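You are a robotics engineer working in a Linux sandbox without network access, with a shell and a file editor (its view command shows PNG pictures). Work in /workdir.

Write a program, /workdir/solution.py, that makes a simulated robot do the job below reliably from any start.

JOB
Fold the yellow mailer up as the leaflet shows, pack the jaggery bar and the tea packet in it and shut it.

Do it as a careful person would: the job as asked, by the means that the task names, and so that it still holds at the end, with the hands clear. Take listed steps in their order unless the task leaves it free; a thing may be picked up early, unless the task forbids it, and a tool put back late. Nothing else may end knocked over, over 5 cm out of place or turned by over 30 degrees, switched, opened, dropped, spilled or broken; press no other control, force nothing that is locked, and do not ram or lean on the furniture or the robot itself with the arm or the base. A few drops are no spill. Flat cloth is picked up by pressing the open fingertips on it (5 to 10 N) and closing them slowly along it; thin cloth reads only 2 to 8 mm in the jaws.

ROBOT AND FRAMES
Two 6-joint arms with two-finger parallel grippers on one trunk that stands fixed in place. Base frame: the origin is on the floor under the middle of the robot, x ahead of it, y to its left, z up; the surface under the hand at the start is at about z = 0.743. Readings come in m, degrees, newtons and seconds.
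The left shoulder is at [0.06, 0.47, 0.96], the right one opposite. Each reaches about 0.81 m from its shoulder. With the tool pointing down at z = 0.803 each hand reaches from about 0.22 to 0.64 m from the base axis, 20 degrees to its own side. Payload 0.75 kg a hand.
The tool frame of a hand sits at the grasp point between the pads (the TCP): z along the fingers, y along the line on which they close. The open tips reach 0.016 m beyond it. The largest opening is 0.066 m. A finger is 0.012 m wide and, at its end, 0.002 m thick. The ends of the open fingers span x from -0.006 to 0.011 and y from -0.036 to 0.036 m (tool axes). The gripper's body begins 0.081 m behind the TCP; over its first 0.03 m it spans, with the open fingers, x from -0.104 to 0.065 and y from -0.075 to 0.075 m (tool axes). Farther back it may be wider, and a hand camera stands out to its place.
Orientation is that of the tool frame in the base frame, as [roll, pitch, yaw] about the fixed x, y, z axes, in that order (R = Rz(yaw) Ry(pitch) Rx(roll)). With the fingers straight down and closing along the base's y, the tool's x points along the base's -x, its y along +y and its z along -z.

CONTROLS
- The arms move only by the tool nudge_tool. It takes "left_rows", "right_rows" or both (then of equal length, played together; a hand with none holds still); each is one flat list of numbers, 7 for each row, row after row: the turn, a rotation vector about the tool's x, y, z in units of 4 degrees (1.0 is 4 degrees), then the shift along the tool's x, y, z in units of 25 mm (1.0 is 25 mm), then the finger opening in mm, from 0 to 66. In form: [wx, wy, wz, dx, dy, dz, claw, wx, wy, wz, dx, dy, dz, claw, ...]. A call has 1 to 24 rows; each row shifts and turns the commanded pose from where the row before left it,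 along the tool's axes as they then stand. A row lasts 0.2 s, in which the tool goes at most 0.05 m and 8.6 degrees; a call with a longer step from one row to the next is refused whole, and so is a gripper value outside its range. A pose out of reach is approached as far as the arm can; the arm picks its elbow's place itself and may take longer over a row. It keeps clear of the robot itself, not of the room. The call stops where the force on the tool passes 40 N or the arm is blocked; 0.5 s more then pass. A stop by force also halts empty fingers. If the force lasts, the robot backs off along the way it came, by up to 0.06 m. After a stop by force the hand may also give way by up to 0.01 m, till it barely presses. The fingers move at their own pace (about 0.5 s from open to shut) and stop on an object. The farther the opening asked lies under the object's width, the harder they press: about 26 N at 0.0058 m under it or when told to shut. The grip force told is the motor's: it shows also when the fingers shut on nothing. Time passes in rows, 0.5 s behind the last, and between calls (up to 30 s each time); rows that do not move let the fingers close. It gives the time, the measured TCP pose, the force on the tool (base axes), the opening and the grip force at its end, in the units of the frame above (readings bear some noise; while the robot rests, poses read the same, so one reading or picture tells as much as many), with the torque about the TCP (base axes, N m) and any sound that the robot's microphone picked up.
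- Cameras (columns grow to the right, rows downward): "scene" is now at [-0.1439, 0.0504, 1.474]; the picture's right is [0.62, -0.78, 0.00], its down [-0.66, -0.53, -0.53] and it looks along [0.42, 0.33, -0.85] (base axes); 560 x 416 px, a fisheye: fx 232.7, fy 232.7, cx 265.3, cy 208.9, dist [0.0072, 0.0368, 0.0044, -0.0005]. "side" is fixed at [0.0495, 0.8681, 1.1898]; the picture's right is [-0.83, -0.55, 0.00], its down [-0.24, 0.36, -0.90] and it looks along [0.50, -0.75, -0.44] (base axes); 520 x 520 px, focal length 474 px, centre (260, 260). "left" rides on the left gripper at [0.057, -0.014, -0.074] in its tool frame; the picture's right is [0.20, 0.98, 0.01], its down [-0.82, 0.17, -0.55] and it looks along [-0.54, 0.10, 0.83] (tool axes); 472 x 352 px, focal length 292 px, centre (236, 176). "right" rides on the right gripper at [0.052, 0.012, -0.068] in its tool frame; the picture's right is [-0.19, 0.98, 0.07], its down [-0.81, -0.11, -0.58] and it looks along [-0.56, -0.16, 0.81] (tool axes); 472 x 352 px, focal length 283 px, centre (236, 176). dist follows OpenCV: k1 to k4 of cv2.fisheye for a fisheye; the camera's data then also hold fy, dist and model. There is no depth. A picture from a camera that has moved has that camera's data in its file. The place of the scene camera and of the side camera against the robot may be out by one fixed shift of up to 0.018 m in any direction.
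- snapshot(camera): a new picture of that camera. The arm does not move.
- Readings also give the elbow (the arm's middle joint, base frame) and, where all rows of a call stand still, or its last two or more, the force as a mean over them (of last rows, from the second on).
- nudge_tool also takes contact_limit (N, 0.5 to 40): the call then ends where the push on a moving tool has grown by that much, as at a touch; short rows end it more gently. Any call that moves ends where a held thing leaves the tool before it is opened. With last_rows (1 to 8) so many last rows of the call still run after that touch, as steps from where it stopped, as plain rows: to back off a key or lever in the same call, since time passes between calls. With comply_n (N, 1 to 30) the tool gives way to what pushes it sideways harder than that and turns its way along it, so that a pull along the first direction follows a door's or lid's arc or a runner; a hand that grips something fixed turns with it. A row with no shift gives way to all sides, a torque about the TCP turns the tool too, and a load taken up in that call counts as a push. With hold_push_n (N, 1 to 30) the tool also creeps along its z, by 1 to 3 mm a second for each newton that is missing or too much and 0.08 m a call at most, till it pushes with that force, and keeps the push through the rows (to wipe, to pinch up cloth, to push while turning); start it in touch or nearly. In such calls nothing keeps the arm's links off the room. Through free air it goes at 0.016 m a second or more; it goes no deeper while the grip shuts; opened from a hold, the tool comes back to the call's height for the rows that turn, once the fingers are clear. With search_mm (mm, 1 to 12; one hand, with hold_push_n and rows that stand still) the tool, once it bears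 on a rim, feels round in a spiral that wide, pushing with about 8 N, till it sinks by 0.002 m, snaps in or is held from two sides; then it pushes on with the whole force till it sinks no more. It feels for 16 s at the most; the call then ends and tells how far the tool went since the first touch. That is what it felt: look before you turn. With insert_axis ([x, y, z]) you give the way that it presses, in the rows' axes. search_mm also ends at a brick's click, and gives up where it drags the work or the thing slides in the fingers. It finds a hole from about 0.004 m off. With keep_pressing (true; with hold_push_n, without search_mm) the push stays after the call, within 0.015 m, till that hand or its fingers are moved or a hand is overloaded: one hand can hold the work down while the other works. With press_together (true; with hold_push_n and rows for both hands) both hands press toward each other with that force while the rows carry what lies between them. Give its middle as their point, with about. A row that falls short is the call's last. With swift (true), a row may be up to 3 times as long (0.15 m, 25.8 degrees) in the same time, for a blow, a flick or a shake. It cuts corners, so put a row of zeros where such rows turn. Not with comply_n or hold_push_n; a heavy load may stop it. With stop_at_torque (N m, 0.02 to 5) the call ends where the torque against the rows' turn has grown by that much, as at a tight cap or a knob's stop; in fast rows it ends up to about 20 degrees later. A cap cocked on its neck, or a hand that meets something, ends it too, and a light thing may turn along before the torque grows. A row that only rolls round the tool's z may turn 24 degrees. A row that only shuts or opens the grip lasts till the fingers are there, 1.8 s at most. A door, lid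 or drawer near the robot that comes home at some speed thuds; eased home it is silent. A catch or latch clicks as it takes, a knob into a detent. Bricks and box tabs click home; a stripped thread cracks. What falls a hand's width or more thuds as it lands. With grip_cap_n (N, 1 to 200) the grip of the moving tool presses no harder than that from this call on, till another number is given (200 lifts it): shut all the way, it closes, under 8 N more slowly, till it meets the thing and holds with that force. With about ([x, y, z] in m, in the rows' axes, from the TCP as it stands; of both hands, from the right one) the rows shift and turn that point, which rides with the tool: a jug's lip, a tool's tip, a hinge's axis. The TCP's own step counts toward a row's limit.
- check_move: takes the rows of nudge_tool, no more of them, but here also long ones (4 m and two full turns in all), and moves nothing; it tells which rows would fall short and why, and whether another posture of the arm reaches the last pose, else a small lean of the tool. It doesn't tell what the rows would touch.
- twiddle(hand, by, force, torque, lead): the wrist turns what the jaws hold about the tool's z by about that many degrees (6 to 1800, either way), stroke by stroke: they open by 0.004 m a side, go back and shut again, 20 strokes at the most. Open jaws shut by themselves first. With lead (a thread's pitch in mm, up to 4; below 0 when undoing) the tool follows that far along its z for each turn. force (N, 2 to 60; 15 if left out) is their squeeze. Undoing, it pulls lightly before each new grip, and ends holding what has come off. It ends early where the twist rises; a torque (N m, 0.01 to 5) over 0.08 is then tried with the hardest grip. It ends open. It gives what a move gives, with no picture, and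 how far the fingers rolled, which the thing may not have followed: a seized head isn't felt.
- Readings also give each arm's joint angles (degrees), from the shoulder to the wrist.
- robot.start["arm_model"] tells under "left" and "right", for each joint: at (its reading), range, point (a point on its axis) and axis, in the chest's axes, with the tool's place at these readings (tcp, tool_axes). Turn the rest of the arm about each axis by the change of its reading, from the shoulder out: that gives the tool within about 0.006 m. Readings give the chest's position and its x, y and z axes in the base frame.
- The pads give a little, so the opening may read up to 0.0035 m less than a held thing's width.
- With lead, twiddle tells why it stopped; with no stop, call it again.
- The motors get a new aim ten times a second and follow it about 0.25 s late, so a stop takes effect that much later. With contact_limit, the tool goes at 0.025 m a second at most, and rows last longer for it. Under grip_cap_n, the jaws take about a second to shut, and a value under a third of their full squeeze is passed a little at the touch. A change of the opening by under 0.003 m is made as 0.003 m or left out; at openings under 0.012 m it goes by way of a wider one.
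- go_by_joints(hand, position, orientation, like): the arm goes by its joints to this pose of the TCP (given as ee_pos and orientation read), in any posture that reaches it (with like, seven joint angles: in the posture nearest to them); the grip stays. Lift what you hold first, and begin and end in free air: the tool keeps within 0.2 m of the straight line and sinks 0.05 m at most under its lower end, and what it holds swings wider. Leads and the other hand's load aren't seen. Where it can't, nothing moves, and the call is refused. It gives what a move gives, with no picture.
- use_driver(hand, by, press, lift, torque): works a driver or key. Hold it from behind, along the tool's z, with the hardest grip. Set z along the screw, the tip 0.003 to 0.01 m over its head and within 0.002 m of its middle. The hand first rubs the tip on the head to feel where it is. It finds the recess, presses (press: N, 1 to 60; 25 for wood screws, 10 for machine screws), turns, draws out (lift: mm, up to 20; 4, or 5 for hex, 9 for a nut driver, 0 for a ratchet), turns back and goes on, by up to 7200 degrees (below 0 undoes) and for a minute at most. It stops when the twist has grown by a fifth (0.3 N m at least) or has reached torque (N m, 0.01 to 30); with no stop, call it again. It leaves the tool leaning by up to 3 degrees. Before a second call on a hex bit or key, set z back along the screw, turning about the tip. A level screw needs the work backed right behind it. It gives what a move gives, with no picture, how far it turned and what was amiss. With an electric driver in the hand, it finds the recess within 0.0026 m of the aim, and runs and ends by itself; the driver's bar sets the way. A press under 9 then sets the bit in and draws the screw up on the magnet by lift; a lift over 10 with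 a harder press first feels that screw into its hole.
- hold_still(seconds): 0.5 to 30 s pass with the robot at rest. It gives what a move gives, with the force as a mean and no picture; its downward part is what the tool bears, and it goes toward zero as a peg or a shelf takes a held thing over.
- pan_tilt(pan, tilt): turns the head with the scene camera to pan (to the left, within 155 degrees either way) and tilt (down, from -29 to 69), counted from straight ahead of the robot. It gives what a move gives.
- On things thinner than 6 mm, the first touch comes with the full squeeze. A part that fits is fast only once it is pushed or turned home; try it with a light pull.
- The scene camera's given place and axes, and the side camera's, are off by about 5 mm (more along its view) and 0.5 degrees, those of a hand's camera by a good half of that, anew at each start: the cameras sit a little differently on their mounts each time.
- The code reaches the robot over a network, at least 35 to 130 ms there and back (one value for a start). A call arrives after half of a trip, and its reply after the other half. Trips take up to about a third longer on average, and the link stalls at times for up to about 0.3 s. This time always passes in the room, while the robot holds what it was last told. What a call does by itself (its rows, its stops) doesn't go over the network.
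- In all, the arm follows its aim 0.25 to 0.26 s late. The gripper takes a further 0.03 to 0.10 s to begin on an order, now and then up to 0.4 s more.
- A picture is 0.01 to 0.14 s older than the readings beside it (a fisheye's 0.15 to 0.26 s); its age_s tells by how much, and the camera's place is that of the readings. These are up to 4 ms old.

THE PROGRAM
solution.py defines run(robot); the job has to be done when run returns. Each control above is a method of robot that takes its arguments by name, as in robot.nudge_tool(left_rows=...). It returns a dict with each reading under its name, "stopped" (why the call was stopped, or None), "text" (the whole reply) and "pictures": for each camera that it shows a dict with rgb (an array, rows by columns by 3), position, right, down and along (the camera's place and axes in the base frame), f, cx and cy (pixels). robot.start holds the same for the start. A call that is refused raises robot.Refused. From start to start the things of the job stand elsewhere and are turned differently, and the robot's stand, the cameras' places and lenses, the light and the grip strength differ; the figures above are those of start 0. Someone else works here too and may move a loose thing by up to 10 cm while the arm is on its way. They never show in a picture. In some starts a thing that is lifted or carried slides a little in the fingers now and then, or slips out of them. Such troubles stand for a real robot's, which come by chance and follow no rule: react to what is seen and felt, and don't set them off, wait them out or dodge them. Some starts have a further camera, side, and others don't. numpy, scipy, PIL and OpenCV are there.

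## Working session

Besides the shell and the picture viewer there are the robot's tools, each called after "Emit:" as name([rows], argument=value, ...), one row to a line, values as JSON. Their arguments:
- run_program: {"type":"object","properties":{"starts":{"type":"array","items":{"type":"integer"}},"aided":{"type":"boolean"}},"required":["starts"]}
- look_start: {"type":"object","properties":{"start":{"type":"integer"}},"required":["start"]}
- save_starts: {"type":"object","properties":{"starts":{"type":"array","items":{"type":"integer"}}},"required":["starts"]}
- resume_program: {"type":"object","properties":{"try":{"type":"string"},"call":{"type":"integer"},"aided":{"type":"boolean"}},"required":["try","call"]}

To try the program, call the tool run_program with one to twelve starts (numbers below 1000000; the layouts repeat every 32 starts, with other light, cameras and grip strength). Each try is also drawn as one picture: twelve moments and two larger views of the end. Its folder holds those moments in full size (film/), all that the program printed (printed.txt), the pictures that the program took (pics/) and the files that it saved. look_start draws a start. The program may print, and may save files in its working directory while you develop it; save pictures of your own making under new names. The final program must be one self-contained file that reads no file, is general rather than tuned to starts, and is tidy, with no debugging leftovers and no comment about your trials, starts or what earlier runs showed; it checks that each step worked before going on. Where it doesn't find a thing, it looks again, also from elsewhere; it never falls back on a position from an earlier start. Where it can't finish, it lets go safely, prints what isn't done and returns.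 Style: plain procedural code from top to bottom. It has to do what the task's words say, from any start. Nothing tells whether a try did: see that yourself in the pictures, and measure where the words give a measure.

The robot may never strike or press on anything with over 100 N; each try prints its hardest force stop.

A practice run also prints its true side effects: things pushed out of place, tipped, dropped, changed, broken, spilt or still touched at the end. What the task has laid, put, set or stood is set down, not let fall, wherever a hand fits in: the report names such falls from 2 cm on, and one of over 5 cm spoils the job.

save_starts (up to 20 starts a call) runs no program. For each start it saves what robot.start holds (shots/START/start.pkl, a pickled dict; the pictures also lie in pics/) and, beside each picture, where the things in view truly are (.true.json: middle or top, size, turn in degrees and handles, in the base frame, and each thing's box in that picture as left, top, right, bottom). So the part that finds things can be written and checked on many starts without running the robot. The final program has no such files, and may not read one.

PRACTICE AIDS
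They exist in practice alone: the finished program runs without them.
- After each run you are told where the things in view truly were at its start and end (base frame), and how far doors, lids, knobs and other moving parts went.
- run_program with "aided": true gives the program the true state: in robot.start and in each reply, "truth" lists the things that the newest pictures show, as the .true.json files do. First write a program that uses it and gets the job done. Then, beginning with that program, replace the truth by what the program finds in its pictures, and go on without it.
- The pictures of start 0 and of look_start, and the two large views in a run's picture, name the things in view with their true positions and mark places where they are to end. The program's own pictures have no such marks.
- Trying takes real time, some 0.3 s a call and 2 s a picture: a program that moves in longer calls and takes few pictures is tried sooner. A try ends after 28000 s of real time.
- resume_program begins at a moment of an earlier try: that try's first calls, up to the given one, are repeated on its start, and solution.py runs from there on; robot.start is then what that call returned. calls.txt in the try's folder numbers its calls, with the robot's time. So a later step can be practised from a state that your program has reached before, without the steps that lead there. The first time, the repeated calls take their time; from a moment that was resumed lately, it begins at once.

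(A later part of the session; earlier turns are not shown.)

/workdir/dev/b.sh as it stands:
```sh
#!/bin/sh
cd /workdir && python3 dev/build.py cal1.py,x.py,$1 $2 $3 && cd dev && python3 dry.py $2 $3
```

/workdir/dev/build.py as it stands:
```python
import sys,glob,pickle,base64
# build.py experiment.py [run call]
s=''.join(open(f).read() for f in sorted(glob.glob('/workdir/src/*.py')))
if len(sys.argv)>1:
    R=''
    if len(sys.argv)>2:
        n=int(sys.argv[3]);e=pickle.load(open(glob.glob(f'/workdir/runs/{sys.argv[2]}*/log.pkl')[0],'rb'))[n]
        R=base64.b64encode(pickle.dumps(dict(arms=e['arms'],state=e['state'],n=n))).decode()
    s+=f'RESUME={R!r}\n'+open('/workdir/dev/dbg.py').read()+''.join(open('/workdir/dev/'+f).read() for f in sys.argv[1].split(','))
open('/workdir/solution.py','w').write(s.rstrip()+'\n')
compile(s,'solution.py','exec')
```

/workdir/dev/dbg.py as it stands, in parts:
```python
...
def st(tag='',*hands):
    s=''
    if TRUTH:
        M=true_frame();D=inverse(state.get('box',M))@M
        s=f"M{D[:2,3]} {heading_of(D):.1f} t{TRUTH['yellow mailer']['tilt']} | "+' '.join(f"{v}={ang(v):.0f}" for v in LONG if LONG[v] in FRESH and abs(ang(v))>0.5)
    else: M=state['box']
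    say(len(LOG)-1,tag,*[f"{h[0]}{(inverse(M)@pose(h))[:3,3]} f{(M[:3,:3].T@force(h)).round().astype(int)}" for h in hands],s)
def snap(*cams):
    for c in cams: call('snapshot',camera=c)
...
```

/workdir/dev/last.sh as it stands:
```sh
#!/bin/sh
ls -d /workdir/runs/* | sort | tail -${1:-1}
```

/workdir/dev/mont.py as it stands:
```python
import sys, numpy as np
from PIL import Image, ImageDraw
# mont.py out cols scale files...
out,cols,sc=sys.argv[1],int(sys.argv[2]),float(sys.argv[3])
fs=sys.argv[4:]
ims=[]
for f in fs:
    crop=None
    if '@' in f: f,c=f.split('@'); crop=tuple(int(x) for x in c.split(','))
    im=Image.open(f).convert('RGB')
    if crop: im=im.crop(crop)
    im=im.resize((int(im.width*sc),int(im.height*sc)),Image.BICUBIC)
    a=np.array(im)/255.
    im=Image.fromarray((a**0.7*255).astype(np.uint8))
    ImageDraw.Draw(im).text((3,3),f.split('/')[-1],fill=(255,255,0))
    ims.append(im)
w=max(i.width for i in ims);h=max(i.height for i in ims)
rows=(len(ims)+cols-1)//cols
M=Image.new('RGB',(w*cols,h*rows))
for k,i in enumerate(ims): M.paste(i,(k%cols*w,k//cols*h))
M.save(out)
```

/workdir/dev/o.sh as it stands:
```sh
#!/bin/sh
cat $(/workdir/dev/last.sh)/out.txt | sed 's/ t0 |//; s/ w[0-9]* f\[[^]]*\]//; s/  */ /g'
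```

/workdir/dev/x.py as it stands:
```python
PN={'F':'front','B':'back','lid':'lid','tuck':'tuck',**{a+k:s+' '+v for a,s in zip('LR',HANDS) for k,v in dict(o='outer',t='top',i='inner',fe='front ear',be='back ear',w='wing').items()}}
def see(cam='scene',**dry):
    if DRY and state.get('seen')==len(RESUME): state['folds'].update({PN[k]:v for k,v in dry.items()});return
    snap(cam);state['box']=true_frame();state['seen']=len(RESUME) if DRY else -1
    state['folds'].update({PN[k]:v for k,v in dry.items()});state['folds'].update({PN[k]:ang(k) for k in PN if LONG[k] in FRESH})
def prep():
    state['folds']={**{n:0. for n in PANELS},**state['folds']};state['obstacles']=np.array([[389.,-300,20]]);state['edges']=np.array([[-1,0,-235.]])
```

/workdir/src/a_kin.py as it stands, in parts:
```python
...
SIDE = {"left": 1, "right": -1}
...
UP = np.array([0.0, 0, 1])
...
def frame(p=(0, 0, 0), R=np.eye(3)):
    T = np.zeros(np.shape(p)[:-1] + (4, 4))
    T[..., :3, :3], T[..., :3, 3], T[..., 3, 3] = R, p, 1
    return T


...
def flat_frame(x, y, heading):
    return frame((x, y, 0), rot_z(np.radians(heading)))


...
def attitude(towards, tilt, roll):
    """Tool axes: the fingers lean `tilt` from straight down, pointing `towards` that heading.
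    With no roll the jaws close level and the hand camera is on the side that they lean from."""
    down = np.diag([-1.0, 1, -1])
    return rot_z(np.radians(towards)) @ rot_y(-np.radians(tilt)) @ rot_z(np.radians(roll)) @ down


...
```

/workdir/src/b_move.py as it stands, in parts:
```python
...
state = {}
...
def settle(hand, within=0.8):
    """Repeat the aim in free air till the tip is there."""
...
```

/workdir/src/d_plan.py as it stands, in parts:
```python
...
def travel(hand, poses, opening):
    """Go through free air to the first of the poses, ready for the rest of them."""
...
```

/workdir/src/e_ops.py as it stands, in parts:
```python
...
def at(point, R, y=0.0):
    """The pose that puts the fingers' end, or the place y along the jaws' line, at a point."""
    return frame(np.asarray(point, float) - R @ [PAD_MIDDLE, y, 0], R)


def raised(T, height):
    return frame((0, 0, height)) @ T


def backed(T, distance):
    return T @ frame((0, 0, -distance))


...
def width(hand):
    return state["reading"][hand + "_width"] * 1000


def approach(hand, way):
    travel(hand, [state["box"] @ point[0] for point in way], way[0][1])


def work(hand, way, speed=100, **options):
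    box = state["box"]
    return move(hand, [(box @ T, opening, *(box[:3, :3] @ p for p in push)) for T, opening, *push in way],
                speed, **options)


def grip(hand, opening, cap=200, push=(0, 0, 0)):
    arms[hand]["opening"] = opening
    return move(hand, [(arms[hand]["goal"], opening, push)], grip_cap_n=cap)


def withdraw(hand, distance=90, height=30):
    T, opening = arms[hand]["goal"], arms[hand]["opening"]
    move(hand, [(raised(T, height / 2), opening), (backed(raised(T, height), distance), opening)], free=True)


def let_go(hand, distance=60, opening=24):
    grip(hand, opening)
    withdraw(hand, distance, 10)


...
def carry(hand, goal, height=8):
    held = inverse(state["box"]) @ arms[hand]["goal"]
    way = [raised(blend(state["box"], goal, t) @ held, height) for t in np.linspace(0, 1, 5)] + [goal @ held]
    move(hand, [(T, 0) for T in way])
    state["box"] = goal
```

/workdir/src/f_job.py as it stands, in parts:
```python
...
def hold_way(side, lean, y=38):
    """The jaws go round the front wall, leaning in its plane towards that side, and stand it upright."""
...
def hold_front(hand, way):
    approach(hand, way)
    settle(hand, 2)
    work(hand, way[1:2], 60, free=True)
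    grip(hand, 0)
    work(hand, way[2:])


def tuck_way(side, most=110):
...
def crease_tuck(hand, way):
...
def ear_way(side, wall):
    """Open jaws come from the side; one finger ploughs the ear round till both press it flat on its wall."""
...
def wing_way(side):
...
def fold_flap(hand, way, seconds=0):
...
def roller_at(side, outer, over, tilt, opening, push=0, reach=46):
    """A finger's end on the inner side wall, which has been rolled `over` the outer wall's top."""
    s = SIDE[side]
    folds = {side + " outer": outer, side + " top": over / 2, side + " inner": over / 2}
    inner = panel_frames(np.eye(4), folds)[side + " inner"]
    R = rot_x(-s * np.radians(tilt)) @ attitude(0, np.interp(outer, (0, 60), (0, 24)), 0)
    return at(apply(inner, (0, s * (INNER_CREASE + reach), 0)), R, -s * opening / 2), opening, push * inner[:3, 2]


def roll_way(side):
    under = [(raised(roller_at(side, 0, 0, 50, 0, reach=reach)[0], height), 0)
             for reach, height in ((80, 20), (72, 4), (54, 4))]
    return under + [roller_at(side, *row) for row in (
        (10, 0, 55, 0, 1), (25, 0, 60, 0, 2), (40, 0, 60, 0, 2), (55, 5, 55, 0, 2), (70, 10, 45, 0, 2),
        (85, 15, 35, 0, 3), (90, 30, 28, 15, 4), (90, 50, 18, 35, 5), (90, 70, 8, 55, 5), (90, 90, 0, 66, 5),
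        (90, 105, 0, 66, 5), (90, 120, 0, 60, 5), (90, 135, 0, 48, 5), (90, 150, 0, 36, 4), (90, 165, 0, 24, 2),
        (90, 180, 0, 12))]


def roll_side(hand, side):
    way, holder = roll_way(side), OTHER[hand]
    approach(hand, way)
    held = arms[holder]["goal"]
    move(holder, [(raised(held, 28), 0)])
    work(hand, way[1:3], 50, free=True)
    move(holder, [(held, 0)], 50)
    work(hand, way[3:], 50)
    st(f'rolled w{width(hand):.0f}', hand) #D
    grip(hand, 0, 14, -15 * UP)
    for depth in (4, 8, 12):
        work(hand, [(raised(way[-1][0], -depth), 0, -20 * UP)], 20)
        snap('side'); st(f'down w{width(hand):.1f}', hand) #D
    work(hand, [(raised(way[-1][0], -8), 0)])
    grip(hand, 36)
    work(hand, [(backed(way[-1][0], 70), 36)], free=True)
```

```bash
cd /workdir/dev; cat > e3.py <<'E'
def main():
    prep();grip('left',36);withdraw('left',70,0);see();st('start')
    fold_flap('left',wing_way('left'),3);see(Lw=98);st('wing')
    let_go('right',110);see(F=84);st('free')
    w=hold_way('left',0,25);hold_front('left',w);carry('left',flat_frame(440,190,-90),30);carry('left',flat_frame(400,100,-180),30);let_go('left',80);see();st('turned')
    approach('left',[(at((-20,-200,120),attitude(90,30,180)),66)])
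    hold_front('right',hold_way('left',48));see(F=90);st('held','right')
    fold_flap('left',ear_way('right','front'));see(Rfe=95);st('fe')
    fold_flap('left',ear_way('right','back'));see(Rbe=95);st('be')
    if state['folds']['right back ear']<70: return
    roll_side('left','right');see(Ro=90,Rt=90,Ri=90);st('rolled')
    fold_flap('left',wing_way('right'),3);see(Rw=98);st('wing');snap('side')
E
./b.sh e3.py 045 179
```

```text
fold_flap:806/work:595 l fp:Lwing -1; rail:Lwing 3; fp:Rfront ear -0; fp:Rback ear -1; dummy:Rwing -1; fm:Rback ear -1; rail:Rwing 3; fm:Rwing -1
fold_flap:808/work:595 l rail:Lwing 3; fp:Lwing -0; fm:Rback ear -1; rail:Rwing 2; dummy:Rwing 1; fm:back 3; fm:lid 3; fm:Rwing 2
fold_flap:809/grip:601 l fp:lid -1; fp:Lwing -1; fm:lid -1; fm:Lwing -1; rail:Lwing 3; fp:front -1; fp:Rfront ear -1; fm:front -1; fm:Rfront ear -1; fp:back 0; fp:Rback ear 1; fp:Rwing -1; fm:back -1; fm:Rback ear -1; fm:Rwing -1; rail:Rwing 2; dummy:Rwing 1
fold_flap:814/work:595 l rail:Lwing 3; rail:Rwing 2; dummy:Rwing 1
hold_front:741/grip:601 l fp:front -1; fm:front -1
hold_front:742/work:595 l fp:front -1; fm:front -1
carry:659 l fp:front 1; rail:Lwing -1; fm:Lwing -1; rail:lid -1; rail:tuck -1; fp:Lwing -1; wrist:tuck -1; fm:lid -1; motor:lid -1; motor:tuck -1; dummy:tuck -1; fp:lid -1; cam:Lwing -1; motor:Lwing 1; fp:back -1; fp:Lback ear -1; fm:back -1; cam:lid -1; cam:tuck -1; fp:Louter -1; fp:Ltop 1; fp:Linner 2; wrist:lid 6; dummy:lid 4; dummy:Lwing 6; rail:other fp 15; fore:tuck 2
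let_go:610/grip:601 l fp:front 3; rail:other fp 16
let_go:611/withdraw:606 l fp:front 3; rail:other fp 15
hold_front:738/approach:590 r fp:Lwing -1; fm:lid -1; fm:tuck -1; fm:Lwing -1
hold_front:740/work:595 r fm:Ltop -1; fm:Louter -1; fm:Linner -1; fm:Lfront ear -1
hold_front:741/grip:601 r fp:front -1; fp:Lfront ear 0; fm:front -1; fm:Louter -1; fm:Ltop -1; fm:Linner -1; fm:Lfront ear -1
hold_front:742/work:595 r fp:front -1; fp:Lfront ear -1; fm:front -1; fm:Louter -1; fm:Ltop -1; fm:Linner -1; fm:Lfront ear -1; fp:Louter -1
fold_flap:804/approach:590 l sing(400, 100, -180) -9
fold_flap:805/work:595 l fp:Rback ear -1
roll_side:840 r fp:front -1; fp:Louter -1; fp:Ltop 3; fp:Linner 3; fp:Lfront ear 0; fm:front -1; fm:Louter -1; fm:Ltop -1; fm:Linner -1; fm:Lfront ear 0
roll_side:842 r fp:front -1; fp:Louter -1; fp:Ltop 3; fp:Linner 3; fm:front -1; fm:Louter -1; fm:Ltop -1; fm:Linner -1; fp:Lfront ear -0; fm:Lfront ear -1
roll_side:843/work:595 l fp:Rfront ear -1; fp:Rback ear 1
roll_side:845/grip:601 l fp:Rfront ear -1; fp:Rback ear 1; fm:Rfront ear 2
roll_side:847/work:595 l fp:Rfront ear -1; fp:Rback ear 1; fm:Rfront ear 2
roll_side:849/work:595 l fp:Rfront ear -1; fp:Rback ear 1; fm:Rfront ear 2
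dry time 134
```

```bash
cd /workdir/dev; sed -i "s/hold_way('left',48)/hold_way('left',42,8)/; s/flat_frame(400,100,-180)/flat_frame(385,70,-185)/" e3.py; sed -i "s/approach('left',\[(at((-20,-200,120),attitude(90,30,180)),66)\])/approach('left',[(raised(ear_way('right','front')[0][0],60),66)])/" e3.py; ./b.sh e3.py 045 179 | grep -v '^carry\|^fold_flap:80[689]'
```

```text
fold_flap:814/work:595 l rail:Lwing 3; rail:Rwing 2; dummy:Rwing 1
hold_front:741/grip:601 l fp:front -1; fm:front -1
hold_front:742/work:595 l fp:front -1; fm:front -1
let_go:610/grip:601 l fp:front 3; rail:other fp 0; motor:other rail 18; dummy:other rail 1; wrist:other rail 15
let_go:611/withdraw:606 l fp:front 3; rail:other fp 1; motor:other rail 8; dummy:other rail 0; wrist:other rail 16; rail:other cam 1
approach:590 l fm:other fp 8; rail:other cam 5
hold_front:738/approach:590 r fm:lid -1; fm:tuck -1; fm:Lwing -1; rail:tuck 6
hold_front:740/work:595 r rail:Lwing 2
hold_front:741/grip:601 r fp:front -1; fm:front -1; rail:Lwing 2
hold_front:742/work:595 r fp:front -1; fm:front -1; rail:Lwing -1
fold_flap:804/approach:590 l sing(385, 70, 175) -14
fold_flap:805/work:595 l fp:Rback ear -1
roll_side:840 r fp:front -1; fm:front -1; rail:Lwing -1
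roll_side:842 r fp:front -1; fm:front -1; rail:Lwing -1
roll_side:843/work:595 l fp:Rfront ear -1; fp:Rback ear 1
roll_side:845/grip:601 l fp:Rfront ear -1; fp:Rback ear 1; fm:Rfront ear 2
roll_side:847/work:595 l fp:Rfront ear -1; fp:Rback ear 1; fm:Rfront ear 2
roll_side:849/work:595 l fp:Rfront ear -1; fp:Rback ear 1; fm:Rfront ear 2
dry time 136
```

```bash
cd /workdir/dev; cat > e3.py <<'E'
def park(hand):
    travel(hand,[frame((330,SIDE[hand]*300+100,200),attitude(-45*SIDE[hand],10,0))],40)
def main():
    prep();grip('left',36);withdraw('left',70,0);see();st('start')
    let_go('right',110);park('right');see(F=84);st('free')
    w=hold_way('left',0,25);hold_front('left',w);carry('left',flat_frame(440,190,-90),30);carry('left',flat_frame(385,70,-185),30);let_go('left',80);see();st('turned')
    approach('left',[(raised(ear_way('right','front')[0][0],60),66)])
    hold_front('right',hold_way('left',42,8));see(F=90);st('held','right')
    fold_flap('left',ear_way('right','front'));see(Rfe=95);st('fe')
    fold_flap('left',ear_way('right','back'));see(Rbe=95);st('be')
    if state['folds']['right back ear']<70: return
    roll_side('left','right');see(Ro=90,Rt=90,Ri=90);st('rolled')
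    fold_flap('left',wing_way('right'),3);see(Rw=98);st('wing');snap('side')
E
./b.sh e3.py 045 179 | grep -v '^carry\|^roll\|^fold_flap:80[689]'
```

```text
hold_front:741/grip:601 l fp:front -1; fm:front -1
hold_front:742/work:595 l fp:front -1; fm:front -1
let_go:610/grip:601 l fp:front 3
let_go:611/withdraw:606 l fp:front 3
hold_front:741/grip:601 r fp:front -1; fm:front -1
hold_front:742/work:595 r fp:front -1; fm:front -1
fold_flap:804/approach:590 l sing(385, 70, 175) -14
fold_flap:805/work:595 l fp:Rback ear -1
fold_flap:814/work:595 l rail:Rwing 2; dummy:Rwing 1
dry time 127
```

Emit:
resume_program(try="045_start1", call=179, aided=true)

```text
start 1: the program ran to its end; ended at 440 s after 68 calls; force stops 0; side effects: tea mailer front is still touched; tea mailer right dust is still touched; picture: runs/046_start1/film.png
truly, at the start (base frame, m): yellow mailer middle [0.332, -0.007, 0.744], turned -81.0 degrees; jaggery bar middle [0.347, -0.326, 0.756], turned -119.0 degrees; yellow mailer inside top [0.336, -0.007, 0.745], turned -81.0 degrees; tea packet middle [0.431, -0.342, 0.757], turned 80.0 degrees; yellow mailer back wall middle [0.423, 0.007, 0.744], turned to -0.0 degrees (shut 90.0, open 0.0); parcel tray middle [0.389, -0.334, 0.749], turned -100.0 degrees; yellow mailer left outer wall middle [0.313, 0.117, 0.744], turned to -0.0 degrees (shut 90.0, open 0.0); yellow mailer left back ear middle [0.404, 0.121, 0.744], turned to 0.0 degrees (shut 90.0, open 0.0); yellow mailer right inner wall middle [0.362, -0.202, 0.744], turned to 0.0 degrees (shut 90.0, open 0.0); yellow mailer front wall middle [0.242, -0.021, 0.744], turned to 0.0 degrees (shut 90.0, open 0.0); yellow mailer left wall top middle [0.308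, 0.153, 0.744], turned to 0.0 degrees (shut 90.0, open 0.0); yellow mailer right wall top middle [0.357, -0.167, 0.744], turned to 0.0 degrees (shut 90.0, open 0.0); yellow mailer left front ear middle [0.226, 0.094, 0.744], turned to -0.0 degrees (shut 90.0, open 0.0); yellow mailer lid middle [0.512, 0.02, 0.744], turned to -0.0 degrees (shut 90.0, open 0.0); yellow mailer right back ear middle [0.439, -0.109, 0.744], turned to 0.0 degrees (shut 90.0, open 0.0); yellow mailer right outer wall middle [0.351, -0.132, 0.744], turned to -0.0 degrees (shut 90.0, open 0.0)
truly, at the end (base frame, m): yellow mailer middle [0.391, 0.072, 0.744], turned 83.0 degrees; jaggery bar middle [0.347, -0.326, 0.756], turned -119.0 degrees; yellow mailer inside top [0.387, 0.073, 0.746], turned 83.0 degrees; tea packet middle [0.431, -0.342, 0.757], turned 80.0 degrees; yellow mailer front wall middle [0.449, 0.065, 0.776], turned to 91.2 degrees (shut 90.0, open 0.0); yellow mailer right lid wing middle [0.365, 0.182, 0.864], turned to 11.3 degrees (shut 90.0, open 0.0); yellow mailer left front ear middle [0.412, -0.021, 0.775], turned to 89.5 degrees (shut 90.0, open 0.0); yellow mailer left inner wall middle [0.38, -0.014, 0.779], turned to 99.5 degrees (shut 90.0, open 0.0); yellow mailer left wall top middle [0.38, -0.017, 0.81], turned to 79.7 degrees (shut 90.0, open 0.0); yellow mailer left outer wall middle [0.379, -0.021, 0.777], turned to 89.7 degrees (shut 90.0, open 0.0); yellow mailer right inner wall middle [0.404, 0.174, 0.807], turned to 53.8 degrees (shut 90.0, open 0.0); yellow mailer back wall middle [0.333, 0.079, 0.777], turned to 91.2 degrees (shut 90.0, open 0.0); yellow mailer lid middle [0.348, 0.078, 0.865], turned to 12.7 degrees (shut 90.0, open 0.0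); yellow mailer right outer wall middle [0.405, 0.186, 0.769], turned to 49.1 degrees (shut 90.0, open 0.0); yellow mailer left lid wing middle [0.339, -0.028, 0.865], turned to 9.4 degrees (shut 90.0, open 0.0); yellow mailer tuck flap middle [0.369, 0.075, 0.949], turned to 0.1 degrees (shut 90.0, open 0.0)
truly, parts that move: yellow mailer back wall turns from 90 (shut) to 0 (open) degrees: -0 at the start, -0 to 91.2 on the way, 91.2 at the end; yellow mailer left outer wall turns from 90 (shut) to 0 (open) degrees: -0 at the start, -0 to 89.9 on the way, 89.7 at the end; yellow mailer left back ear turns from 90 (shut) to 0 (open) degrees: 0 at the start, 0 to 0 on the way, 0 at the end; yellow mailer right inner wall turns from 90 (shut) to 0 (open) degrees: 0 at the start, 0 to 90.8 on the way, 53.8 at the end; yellow mailer front wall turns from 90 (shut) to 0 (open) degrees: 0 at the start, 0 to 91.2 on the way, 91.2 at the end; yellow mailer left wall top turns from 90 (shut) to 0 (open) degrees: 0 at the start, 0 to 80.1 on the way, 79.7 at the end; yellow mailer right wall top turns from 90 (shut) to 0 (open) degrees: 0 at the start, -0.2 to 95.5 on the way, 94.4 at the end; yellow mailer left front ear turns from 90 (shut) to 0 (open) degrees: -0 at the start, -0 to 89.6 on the way, 89.5 at the end
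```

```bash
cd /workdir; dev/o.sh
```

```text
182 start M[0. 0.] -0.0 t1 | F=89 B=88 Lo=90 Lt=80 Li=100 Ro=1 Lfe=90 Rfe=1 Rbe=-17 Lw=11
186 free M[0. 0.] 0.0 F=89 B=88 Lo=90 Lt=80 Li=100 Lfe=90 Rfe=1 Rbe=-17 Lw=11
196 turned M[0. 0.] -0.0 F=89 B=88 Lo=90 Lt=80 Li=100 Lfe=90 Rfe=1 Rbe=-17 Lw=11
203 held r[-59.2 9.2 35.9] f[-4 -5 0] M[0. 0.] 0.0 F=89 B=88 Lo=90 Lt=80 Li=100 Lfe=90 Rfe=1 Lw=11
206 ploughed l[-54. -62.8 40. ] f[ 5 -3 1] M[ 1.1 -0.5] 0.7 F=90 B=88 Lo=90 Lt=80 Li=100 Lfe=90 Rfe=147 Rbe=-17
208 flap shut w6.6 l[-56.5 -59.9 39.6] f[-2 2 0] M[-0.3 -0.8] -0.4 F=90 B=88 Lo=90 Lt=80 Li=100 Lfe=90 Rfe=172 Rbe=-17
210 fe M[0. 0.] -0.0 F=90 B=88 Lo=90 Lt=80 Li=100 Lfe=90 Rfe=92 Rbe=-17
215 ploughed l[ 49.7 -64.3 47.6] f[ 3 -2 3] M[-0.1 1.2] 1.4 F=90 B=89 Lo=90 Lt=80 Li=100 Lfe=90 Rfe=92 Rbe=135
217 flap shut w6.0 l[ 57. -62.3 47.5] f[ 0 -4 6] M[-0.8 1.7] 1.1 F=90 B=90 Lo=90 Lt=80 Li=100 Lfe=90 Rfe=92 Rbe=172
219 be M[0. 0.] 0.0 F=90 B=90 Lo=90 Lt=80 Li=100 Lfe=90 Rfe=92 Rbe=89
225 rolled w22 l[ 3.6 -83.8 28.3] f[-6 5 2] M[-1.4 -2.7] -0.6 F=90 B=90 Lo=90 Lt=80 Li=100 Ro=89 Rt=96 Ri=67 Lfe=90 Rfe=90 Rbe=90
228 down w24.3 l[ 2.5 -82.7 20.2] f[ 2 2 24] M[-1.4 -2.7] -0.6 F=90 B=90 Lo=90 Lt=80 Li=100 Ro=89 Ri=68 Lfe=90 Lw=11
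230 down w24.6 l[ 1.7 -82. 16.5] f[ 0 2 24] M[-1.4 -2.7] -0.6 F=90 B=90 Lo=90 Lt=80 Li=100 Ro=89 Ri=69 Lfe=90 Lw=11
232 down w25.2 l[ 1.4 -81.9 13.8] f[ 3 0 25] M[-1.4 -2.7] -0.6 F=90 B=90 Lo=90 Lt=80 Li=100 Ro=89 Ri=70 Lfe=90 Lw=11
236 rolled M[0. 0.] -0.0 F=90 B=90 Lo=90 Lt=80 Li=100 Ro=62 Ri=47 Lfe=90 Lw=11
241 ploughed l[ 69.3 -65.1 110.6] f[ 6 -7 2] M[-15.8 9.8] 0.0 t1 | F=91 B=91 lid=18 Lo=90 Lt=80 Li=100 Ro=49 Ri=54 Lfe=90 Lw=11 Rw=21
243 flap shut w0.0 l[ 67.8 -55.8 113.3] f[ 4 -2 3] M[-8.2 4.5] -0.6 F=91 B=91 lid=11 Lo=90 Lt=80 Li=100 Ro=49 Ri=53 Lfe=90 Lw=11 Rw=9
246 wing M[0. 0.] 0.0 F=91 B=91 lid=13 Lo=90 Lt=80 Li=100 Ro=49 Ri=54 Lfe=90 Lw=9 Rw=11
```

```bash
cd /workdir; ls runs/046_start1/pics/*.png | xargs -n1 basename | tr '\n' ' '; python3 dev/mont.py /tmp/m.png 3 1.0 $(ls runs/046_start1/pics/*side.png | sed -n '1p;4p') $(ls runs/046_start1/pics/*scene.png | tail -1)
```

```text
225_scene.png 229_scene.png 240_scene.png 247_scene.png 254_scene.png 264_scene.png 273_side.png 276_side.png 278_side.png 282_scene.png 293_scene.png 294_side.png 
```

View /tmp/m.png

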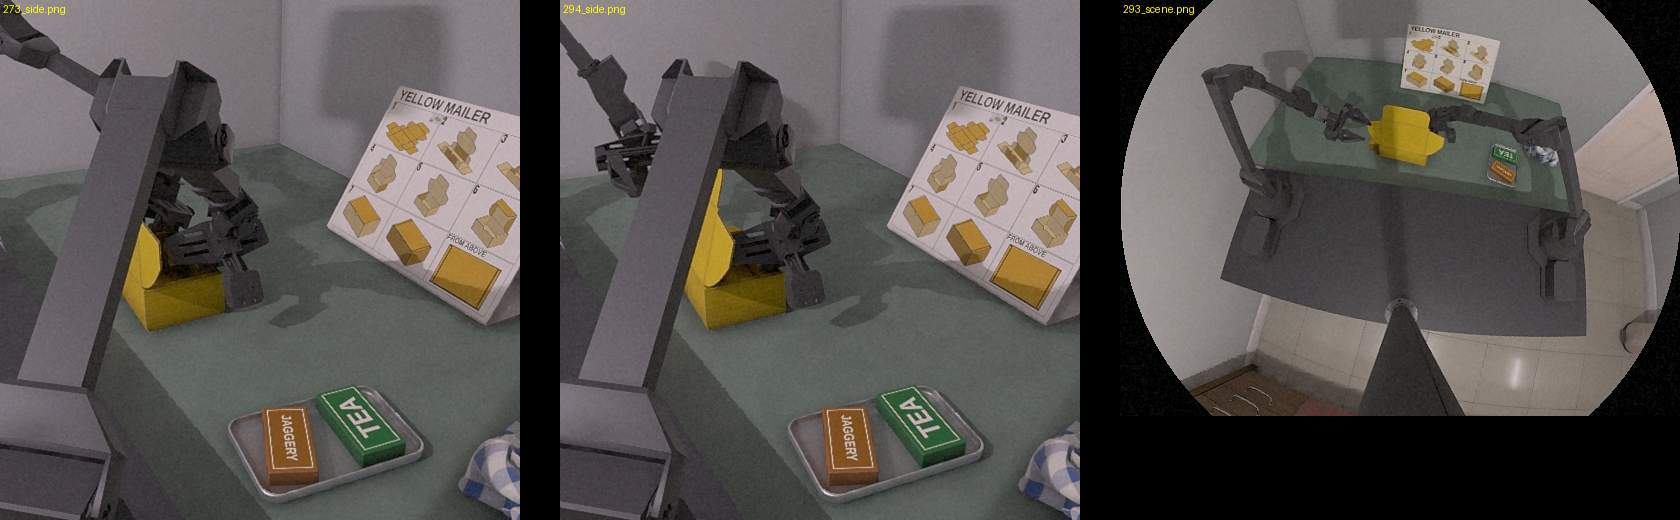

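```bash
cd /workdir; python3 - <<'E'
import re
s=open('src/f_job.py').read()
s=s.replace("""        (85, 15, 35, 0, 3), (90, 30, 28, 15, 4), (90, 50, 18, 35, 5), (90, 70, 8, 55, 5), (90, 90, 0, 66, 5),
        (90, 105, 0, 66, 5), (90, 120, 0, 60, 5), (90, 135, 0, 48, 5), (90, 150, 0, 36, 4), (90, 165, 0, 24, 2),
        (90, 180, 0, 12))]""","""        (85, 15, 35, 0, 3), (90, 30, 28, 15, 4), (90, 50, 18, 35, 5, 48), (90, 70, 8, 55, 5, 50), (90, 90, 0, 66, 5, 51),
        (90, 105, 0, 66, 5, 50), (90, 120, 0, 60, 5, 49), (90, 135, 0, 48, 5, 48), (90, 150, 0, 36, 4, 47),
        (90, 165, 0, 24, 2, 46), (90, 180, 0, 12, 0, 45))]""")
s=s.replace('side + " top": over / 2, side + " inner": over / 2}','side + " top": over / 3, side + " inner": over * 2 / 3}')
s=s.replace("""    grip(hand, 0, 14, -15 * UP)
    for depth""","""    grip(hand, 0)
    st(f'shut w{width(hand):.1f}', hand) #D
    grip(hand, 0, 14, -15 * UP)
    for depth""")
open('src/f_job.py','w').write(s)
E
cd dev; cat > e3.py <<'E'
def park(hand):
    travel(hand,[frame((330,SIDE[hand]*300+100,200),attitude(-45*SIDE[hand],10,0))],40)
def main():
    see(Rbe=95)
    roll_side('left','right');see(Ro=90,Rt=90,Ri=90);st('rolled')
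    if state['folds']['right inner']<80: return
    way=wing_way('right');approach('left',way)
    for i in range(1,len(way)):
        work('left',way[i:i+1],50);st(i,'left')
        if i%2==0: snap('left','scene')
    grip('left',0,20);st(f'shut {width("left")}','left')
    shut = way[-1][0]
    work('left', [(shut, 40), (backed(shut, 25), 66), (backed(shut, 75), 66)], 70, free=True);see();st('end')
E
./b.sh e3.py 046 218 | grep -v '^carry\|^roll'
```

```text
approach:590 l sing(385, 69, 175) -12
work:595 l fm:Rwing -1; rail:Rwing 2
grip:601 l fp:lid -1; fp:Rwing -1; fm:lid -1; fm:Rwing -1; rail:Rwing 2
dry time 52
```

Emit:
resume_program(try="046_start1", call=218, aided=true)

```text
start 1: the program ran to its end; ended at 446 s after 46 calls; force stops 0; side effects: tea mailer front is still touched; picture: runs/047_start1/film.png
truly, at the start (base frame, m): yellow mailer middle [0.332, -0.007, 0.744], turned -81.0 degrees; jaggery bar middle [0.347, -0.326, 0.756], turned -119.0 degrees; yellow mailer inside top [0.336, -0.007, 0.745], turned -81.0 degrees; tea packet middle [0.431, -0.342, 0.757], turned 80.0 degrees; yellow mailer back wall middle [0.423, 0.007, 0.744], turned to -0.0 degrees (shut 90.0, open 0.0); parcel tray middle [0.389, -0.334, 0.749], turned -100.0 degrees; yellow mailer left outer wall middle [0.313, 0.117, 0.744], turned to -0.0 degrees (shut 90.0, open 0.0); yellow mailer left back ear middle [0.404, 0.121, 0.744], turned to 0.0 degrees (shut 90.0, open 0.0); yellow mailer right inner wall middle [0.362, -0.202, 0.744], turned to 0.0 degrees (shut 90.0, open 0.0); yellow mailer front wall middle [0.242, -0.021, 0.744], turned to 0.0 degrees (shut 90.0, open 0.0); yellow mailer left wall top middle [0.308, 0.153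, 0.744], turned to 0.0 degrees (shut 90.0, open 0.0); yellow mailer right wall top middle [0.357, -0.167, 0.744], turned to 0.0 degrees (shut 90.0, open 0.0); yellow mailer left front ear middle [0.226, 0.094, 0.744], turned to -0.0 degrees (shut 90.0, open 0.0); yellow mailer lid middle [0.512, 0.02, 0.744], turned to -0.0 degrees (shut 90.0, open 0.0); yellow mailer right back ear middle [0.439, -0.109, 0.744], turned to 0.0 degrees (shut 90.0, open 0.0); yellow mailer right outer wall middle [0.351, -0.132, 0.744], turned to -0.0 degrees (shut 90.0, open 0.0)
truly, at the end (base frame, m): yellow mailer middle [0.388, 0.071, 0.744], turned 86.0 degrees; jaggery bar middle [0.347, -0.326, 0.756], turned -119.0 degrees; yellow mailer inside top [0.384, 0.071, 0.745], turned 86.0 degrees; tea packet middle [0.431, -0.342, 0.757], turned 80.0 degrees; yellow mailer front wall middle [0.446, 0.067, 0.776], turned to 90.7 degrees (shut 90.0, open 0.0); yellow mailer right lid wing middle [0.354, 0.152, 0.868], turned to 98.4 degrees (shut 90.0, open 0.0); yellow mailer left front ear middle [0.413, -0.021, 0.775], turned to 89.5 degrees (shut 90.0, open 0.0); yellow mailer left inner wall middle [0.381, -0.015, 0.778], turned to 99.6 degrees (shut 90.0, open 0.0); yellow mailer left wall top middle [0.381, -0.019, 0.809], turned to 79.7 degrees (shut 90.0, open 0.0); yellow mailer left outer wall middle [0.381, -0.022, 0.777], turned to 89.7 degrees (shut 90.0, open 0.0); yellow mailer right inner wall middle [0.396, 0.182, 0.807], turned to 64.8 degrees (shut 90.0, open 0.0); yellow mailer back wall middle [0.328, 0.075, 0.776], turned to 88.2 degrees (shut 90.0, open 0.0); yellow mailer right back ear middle [0.361, 0.164, 0.776], turned to 89.0 degrees (shut 90.0, open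 0.0); yellow mailer right outer wall middle [0.396, 0.188, 0.766], turned to 42.3 degrees (shut 90.0, open 0.0); yellow mailer lid middle [0.324, 0.076, 0.866], turned to -0.6 degrees (shut 90.0, open 0.0); yellow mailer tuck flap middle [0.321, 0.076, 0.952], turned to 0.1 degrees (shut 90.0, open 0.0)
truly, parts that move: yellow mailer back wall turns from 90 (shut) to 0 (open) degrees: -0 at the start, -0 to 91.2 on the way, 88.2 at the end; yellow mailer left outer wall turns from 90 (shut) to 0 (open) degrees: -0 at the start, -0 to 89.7 on the way, 89.7 at the end; yellow mailer left back ear turns from 90 (shut) to 0 (open) degrees: 0 at the start, 0 to 0 on the way, 0 at the end; yellow mailer right inner wall turns from 90 (shut) to 0 (open) degrees: 0 at the start, 0 to 109.3 on the way, 64.8 at the end; yellow mailer front wall turns from 90 (shut) to 0 (open) degrees: 0 at the start, 0 to 91.2 on the way, 90.7 at the end; yellow mailer left wall top turns from 90 (shut) to 0 (open) degrees: 0 at the start, 0 to 79.7 on the way, 79.7 at the end; yellow mailer right wall top turns from 90 (shut) to 0 (open) degrees: 0 at the start, -0.2 to 94.1 on the way, 50.2 at the end; yellow mailer left front ear turns from 90 (shut) to 0 (open) degrees: -0 at the start, -0 to 89.5 on the way, 89.5 at the end
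```

```bash
cd /workdir; dev/o.sh | sed 's/Lo=90 Lt=80 Li=100//; s/Lfe=90//; s/Lw=11//'
```

```text
225 rolled w22 l[ 5.4 -83.7 28.4] f[-5 5 0] M[-0.7 -3.5] -0.7 F=90 B=90  Ro=89 Rt=94 Ri=68  Rfe=90 Rbe=90
226 shut w20.4 l[ 5.4 -84.3 28.3] f[2 1 2] M[-0.9 -3.5] -0.6 F=90 B=90  Ro=89 Rt=91 Ri=73  Rfe=90 Rbe=90
229 down w22.2 l[ 1.5 -83.4 20. ] f[ 3 -1 20] M[-0.9 -3.5] -0.6 F=90 B=90  Ro=89 Ri=76  
231 down w22.8 l[ 0.9 -83.4 18.1] f[ 6 -2 21] M[-0.9 -3.3] -0.6 F=90 B=90  Ro=89 Ri=76  
233 down w19.5 l[ 1. -84.7 5.4] f[ 2 1 12] M[-0.9 -3.7] -0.6 F=90 B=90  Ro=89 Ri=94  
237 rolled M[0. 0.] 0.0 F=90 B=90  Ro=90 Ri=109  
241 1 l[ 110.7 -121.5 110.4] f[ 2 -1 2] M[0. 0.] 0.0 F=90 B=90  Ro=90 Ri=109  
242 2 l[ 100. -122.2 110.1] f[4 0 2] M[-1. -0.1] -0.7 F=90 B=90 lid=1  Ro=90 Ri=109   Rw=4
245 3 l[ 89.1 -121.9 109.2] f[4 0 2] M[-2.9 0.8] -0.9 F=90 B=91 lid=4 Lo=90 Lt=80 Ro=90 Rt=69 Ri=109  Rw=10
246 4 l[ 77.3 -119. 109.5] f[ 6 -4 2] M[-5.6 2.5] -0.9 t1 | F=91 B=91 lid=5 Lo=90 Lt=80 Ro=90 Rt=70 Ri=108  Rw=20
249 5 l[ 73.4 -111.6 109.7] f[ 8 -6 4] M[-9.8 4.8] -1.5 t2 | F=91 B=91 lid=6 Lo=90 Lt=80 Ro=90 Rt=70 Ri=108  Rw=23
250 6 l[ 69.3 -106.3 109.2] f[ 9 -11 5] M[-13.8 9.1] -0.6 t2 | F=91 B=90 lid=6 Lo=90 Lt=80 Ro=90 Rt=70 Ri=108  Rw=36
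253 7 l[ 56.5 -90.3 109.6] f[ 4 -3 2] M[-8.7 7.3] 1.9 F=91 B=91 lid=2 Lo=90 Lt=80 Ro=58 Rt=50 Ri=66  Rw=86
254 8 l[ 51.2 -79.6 110.4] f[ 3 -3 2] M[-4.5 5.8] 2.5 F=91 B=91 Lo=90 Lt=80 Ro=57 Rt=50 Ri=66  Rw=103
257 9 l[ 51.4 -70. 110.7] f[ 3 -3 2] M[-3.5 5.5] 2.5 F=91 B=89 lid=-2 Lo=90 Lt=80 Ro=56 Rt=50 Ri=66 Rbe=89  Rw=117
258 10 l[ 51.2 -63.3 110.8] f[ 2 -3 3] M[-3.3 5.3] 2.7 F=91 B=88 lid=-2 Lo=90 Lt=80 Ro=55 Rt=50 Ri=66 Rbe=89  Rw=128
261 11 l[ 57. -61.2 111.5] f[-4 0 0] M[-2.4 4.2] 2.4 F=91 B=89 lid=-2  Ro=53 Ri=66  Rbe=89  Rw=155
262 shut 5.4 l[ 58.4 -60.2 111.6] f[ 4 -6 6] M[-2.6 4. ] 2.1 F=91 B=90  Ro=52 Ri=65  Rbe=89  Rw=172
264 end M[0. 0.] -0.0 F=91 B=88 lid=-1  Ro=42 Ri=65  Rbe=89  Rw=98
```

```bash
cd /workdir
python3 - <<'E'
s=open('src/f_job.py').read()
s=s.replace("""(90, 105, 0, 66, 5, 50), (90, 120, 0, 60, 5, 49), (90, 135, 0, 48, 5, 48), (90, 150, 0, 36, 4, 47),
        (90, 165, 0, 24, 2, 46), (90, 180, 0, 12, 0, 45))]""","""(90, 105, 0, 66, 5, 50), (90, 120, 0, 64, 5, 50), (90, 135, 0, 54, 5, 51), (90, 150, 0, 44, 3, 56),
        (90, 160, 0, 36, 2, 64))]""")
i=s.index("    grip(hand, 0)\n    st(f'shut");s=s[:i]+'''    def astride(height, opening, push=0):
        return at((0, SIDE[side] * 88.5, height), way[-1][0][:3, :3]), opening, -push * UP

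    work(hand, [astride(9, 14)], 20)
    work(hand, [astride(9, 0), astride(16, 0)], 10, grip_cap_n=200)
    st(f'shut w{width(hand):.1f}', hand) #D
    grip(hand, 0, 14)
    for height in (10, 6):
        work(hand, [astride(height, 0, 20)], 20)
        snap('scene'); st(f'down w{width(hand):.1f}', hand) #D
    work(hand, [astride(8, 0)])
    grip(hand, 36)
    work(hand, [(backed(astride(8, 0)[0], 85), 36)], free=True)
'''
open('src/f_job.py','w').write(s)
E
cd dev; cat > e3.py <<'E'
def park(hand):
    travel(hand,[frame((330,SIDE[hand]*300+100,200),attitude(-45*SIDE[hand],10,0))],40)
def main():
    see(Rbe=95)
    roll_side('left','right');see(Ro=90,Rt=90,Ri=90);st('rolled')
    if state['folds']['right inner']<80: return
    R=attitude(0,24,0)
    work('left',[(at((0,-88,80),R),0)],free=True);settle('left')
    for p in(10,20,30):
        work('left',[(at((0,-88,69),R),0,-p*UP)],20);snap('scene');st(p,'left')
    work('left',[(at((-10,-88,100),R),0)],free=True);see();st('pressed')
    fold_flap('left',wing_way('right'),3);see(Rw=98);st('wing')
E
./b.sh e3.py 046 218 | grep -v '^carry'
```

```text
roll_side:840 r fp:front -1; fm:front 0
roll_side:842 r fp:front -1; fm:front 0
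roll_side:843/work:595 l dummy:tuck 3; dummy:lid 4; dummy:Rwing 4
roll_side:848/work:595 l dummy:lid 3; dummy:tuck 3; dummy:Rwing 4
roll_side:849/work:595 l fp:Rfront ear -1; fp:Rback ear 1; fm:Rfront ear -1; fm:Rback ear -1; dummy:lid 3; dummy:tuck 3; dummy:Rwing 4
roll_side:851/grip:601 l fp:Rfront ear -1; fp:Rback ear 1; fm:Rfront ear -1; fm:Rback ear -1; dummy:lid 4; dummy:tuck 3; dummy:Rwing 4
roll_side:853/work:595 l fp:Rfront ear -1; fp:Rback ear 1; fm:Rfront ear -1; fm:Rback ear -1; dummy:lid 3; dummy:tuck 3; dummy:Rwing 4
roll_side:855/work:595 l fp:Rfront ear -1; fp:Rback ear 1; fm:Rfront ear -1; fm:Rback ear -1; dummy:lid 3; dummy:tuck 4; dummy:Rwing 4
roll_side:856/grip:601 l dummy:lid 3; dummy:tuck 4; dummy:Rwing 4
work:595 l dummy:tuck 3
fold_flap:804/approach:590 l sing(385, 69, 175) -12
fold_flap:806/work:595 l fm:Rwing -1; rail:Rwing 3
fold_flap:808/work:595 l rail:Rwing 2
fold_flap:809/grip:601 l fp:lid -1; fp:Rwing -1; fm:lid -1; fm:Rwing -1; rail:Rwing 2
fold_flap:814/work:595 l rail:Rwing 2
dry time 53
```

Emit:
resume_program(try="046_start1", call=218, aided=true)

```text
start 1: the program ran to its end; ended at 422 s after 28 calls; force stops 1, the hardest at 44 N; side effects: tea mailer front is still touched; tea mailer right roll is still touched; picture: runs/048_start1/film.png
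truly, at the start (base frame, m): yellow mailer middle [0.332, -0.007, 0.744], turned -81.0 degrees; jaggery bar middle [0.347, -0.326, 0.756], turned -119.0 degrees; yellow mailer inside top [0.336, -0.007, 0.745], turned -81.0 degrees; tea packet middle [0.431, -0.342, 0.757], turned 80.0 degrees; yellow mailer back wall middle [0.423, 0.007, 0.744], turned to -0.0 degrees (shut 90.0, open 0.0); parcel tray middle [0.389, -0.334, 0.749], turned -100.0 degrees; yellow mailer left outer wall middle [0.313, 0.117, 0.744], turned to -0.0 degrees (shut 90.0, open 0.0); yellow mailer left back ear middle [0.404, 0.121, 0.744], turned to 0.0 degrees (shut 90.0, open 0.0); yellow mailer right inner wall middle [0.362, -0.202, 0.744], turned to 0.0 degrees (shut 90.0, open 0.0); yellow mailer front wall middle [0.242, -0.021, 0.744], turned to 0.0 degrees (shut 90.0, open 0.0); yellow mailer left wall top middle [0.308, 0.153, 0.744], turned to 0.0 degrees (shut 90.0, open 0.0); yellow mailer right wall top middle [0.357, -0.167, 0.744], turned to 0.0 degrees (shut 90.0, open 0.0); yellow mailer left front ear middle [0.226, 0.094, 0.744], turned to -0.0 degrees (shut 90.0, open 0.0); yellow mailer lid middle [0.512, 0.02, 0.744], turned to -0.0 degrees (shut 90.0, open 0.0); yellow mailer right back ear middle [0.439, -0.109, 0.744], turned to 0.0 degrees (shut 90.0, open 0.0); yellow mailer right outer wall middle [0.351, -0.132, 0.744], turned to -0.0 degrees (shut 90.0, open 0.0)
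truly, at the end (base frame, m): yellow mailer middle [0.387, 0.072, 0.744], turned 85.0 degrees; jaggery bar middle [0.347, -0.326, 0.756], turned -119.0 degrees; yellow mailer inside top [0.383, 0.072, 0.745], turned 85.0 degrees; tea packet middle [0.431, -0.342, 0.757], turned 80.0 degrees; yellow mailer front wall middle [0.445, 0.066, 0.776], turned to 90.6 degrees (shut 90.0, open 0.0); yellow mailer right front ear middle [0.427, 0.159, 0.775], turned to 89.5 degrees (shut 90.0, open 0.0); yellow mailer right back ear middle [0.362, 0.164, 0.775], turned to 89.5 degrees (shut 90.0, open 0.0); yellow mailer left front ear middle [0.411, -0.021, 0.775], turned to 89.5 degrees (shut 90.0, open 0.0); yellow mailer right lid wing middle [0.338, 0.183, 0.867], turned to 0.0 degrees (shut 90.0, open 0.0); yellow mailer left inner wall middle [0.379, -0.014, 0.778], turned to 99.6 degrees (shut 90.0, open 0.0); yellow mailer left wall top middle [0.379, -0.018, 0.81], turned to 79.7 degrees (shut 90.0, open 0.0); yellow mailer left outer wall middle [0.379, -0.022, 0.777], turned to 89.7 degrees (shut 90.0, open 0.0); yellow mailer lid middle [0.329, 0.077, 0.866], turned to -0.2 degrees (shut 90.0, open 0.0); yellow mailer back wall middle [0.328, 0.077, 0.776], turned to 90.3 degrees (shut 90.0, open 0.0); yellow mailer left lid wing middle [0.324, -0.029, 0.867], turned to 10.6 degrees (shut 90.0, open 0.0); yellow mailer tuck flap middle [0.329, 0.077, 0.952], turned to 0.1 degrees (shut 90.0, open 0.0)
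truly, parts that move: yellow mailer back wall turns from 90 (shut) to 0 (open) degrees: -0 at the start, -0 to 90.4 on the way, 90.3 at the end; yellow mailer left outer wall turns from 90 (shut) to 0 (open) degrees: -0 at the start, -0 to 89.7 on the way, 89.7 at the end; yellow mailer left back ear turns from 90 (shut) to 0 (open) degrees: 0 at the start, 0 to 0 on the way, 0 at the end; yellow mailer right inner wall turns from 90 (shut) to 0 (open) degrees: 0 at the start, 0 to 109.2 on the way, 100.6 at the end; yellow mailer front wall turns from 90 (shut) to 0 (open) degrees: 0 at the start, 0 to 90.6 on the way, 90.6 at the end; yellow mailer left wall top turns from 90 (shut) to 0 (open) degrees: 0 at the start, 0 to 79.7 on the way, 79.7 at the end; yellow mailer right wall top turns from 90 (shut) to 0 (open) degrees: 0 at the start, 0 to 0 on the way, 0 at the end; yellow mailer left front ear turns from 90 (shut) to 0 (open) degrees: -0 at the start, -0 to 89.5 on the way, 89.5 at the end
```

```bash
cd /workdir; dev/o.sh | sed 's/Lo=90 Lt=80 Li=100//; s/Lfe=90//; s/Lw=11//'
```

```text
225 rolled w36 l[ 5.3 -79.9 13.4] f[-1 2 3] M[-0.8 -3.1] -0.6 F=90 B=90  Ro=89 Ri=60  Rfe=90 Rbe=90
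227 shut w8.4 l[ 4.5 -89.7 13.8] f[-7 4 -6] M[-2.3 -1.8] 0.3 F=90 B=90  Ro=90 Ri=109  Rfe=90 Rbe=90
 HEARD 229 heard: click, click
230 down w8.7 l[ 3.7 -89.8 5.4] f[ 12 -11 22] M[-3.6 -1.1] -0.4 F=90 B=90   Rfe=90 Rbe=90 
232 down w8.7 l[ 3.7 -89.7 5.4] f[ 9 -10 24] M[-3.6 -1.1] -0.4 F=90 B=90   Rfe=90 Rbe=90 
236 rolled M[0. 0.] -0.0 F=90 B=90   Rfe=90 Rbe=90 
243 10 l[ 2.3 -88.1 71.4] f[ 1 1 13] M[0. 0.] -0.0 F=91 B=90   Rfe=90 Rbe=90 
245 20 l[ 2.1 -86.7 69.6] f[-1 0 27] M[0. 0.] -0.0 F=91 B=90   Rfe=90 Rbe=90 
 STOP 246 stopped in row 1 (left hand): the force on the tool passed its limit at 44 N (the readings are from 
run:901 main:938 work:595 move:306 play:259 call:876 RuntimeError('guard')
```

```bash
cd /workdir
cd dev; cat > e3.py <<'E'
def park(hand):
    travel(hand,[frame((330,SIDE[hand]*300+100,200),attitude(-45*SIDE[hand],10,0))],40)
def main():
    see(Ro=90,Rt=90,Ri=90)
    way=wing_way('right');approach('left',way)
    for i in range(1,len(way)):
        work('left',way[i:i+1],50)
        if i in(3,4,5,6,8):st(i,'left')
    grip('left',0,20);st(f'shut {width("left")}','left')
    shut = way[-1][0]
    work('left', [(shut, 40), (backed(shut, 25), 66), (backed(shut, 75), 66)], 70, free=True);see(Rw=98);st('end')
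    let_go('right',110);park('right');see(F=88);st('free')
    w=hold_way('left',0,25);hold_front('left',w);carry('left',flat_frame(440,190,-90),30);carry('left',flat_frame(400,170,0),30);let_go('left',80);see();st('turned')
    approach('left',wing_way('left'))
    hold_front('right',hold_way('right',42,8));see(F=90);st('held','right')
    fold_flap('left',wing_way('left'),3);see(Lw=98);st('wing')
    crease_tuck('left',tuck_way('left'));see(tuck=55);st('tuck');snap('side')
E
./b.sh e3.py 048 235 | grep -v '^carry'
```

```text
approach:590 l sing(387, 71, 175) -12
work:595 l fm:Rwing -1; rail:Rwing 2
grip:601 l fp:lid -1; fp:Rwing -1; fm:lid -1; fm:Rwing -1; rail:Rwing 2
hold_front:741/grip:601 l fp:front -1; fm:front -1
hold_front:742/work:595 l fp:front -1; fm:front -1
hold_front:738/approach:590 r rail:Rwing 3
hold_front:740/work:595 r rail:Rwing -1
hold_front:741/grip:601 r fp:front -1; fm:front -1; rail:Rwing -1
hold_front:742/work:595 r fp:front -1; fm:front -1; rail:Rwing -1
fold_flap:806/work:595 l fp:Lwing -1; rail:Lwing 3
fold_flap:808/work:595 l rail:Lwing 3; fp:Lwing -1
fold_flap:809/grip:601 l fp:lid -1; fp:Lwing -1; fm:lid -1; fm:Lwing -1; rail:Lwing 3
fold_flap:814/work:595 l rail:Lwing 3
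crease_tuck:760/grip:601 l fp:tuck -1; fm:tuck -1
crease_tuck:761/work:595 l fp:tuck -0; fm:tuck -1; fp:Lwing -1
crease_tuck:763/work:595 l fp:Lwing -1; fm:tuck 3
crease_tuck:764/let_go:610/grip:601 l fp:Lwing -1; fm:tuck -1
crease_tuck:764/let_go:611/withdraw:606 l fp:Lwing -1; fm:tuck -1
dry time 101
```

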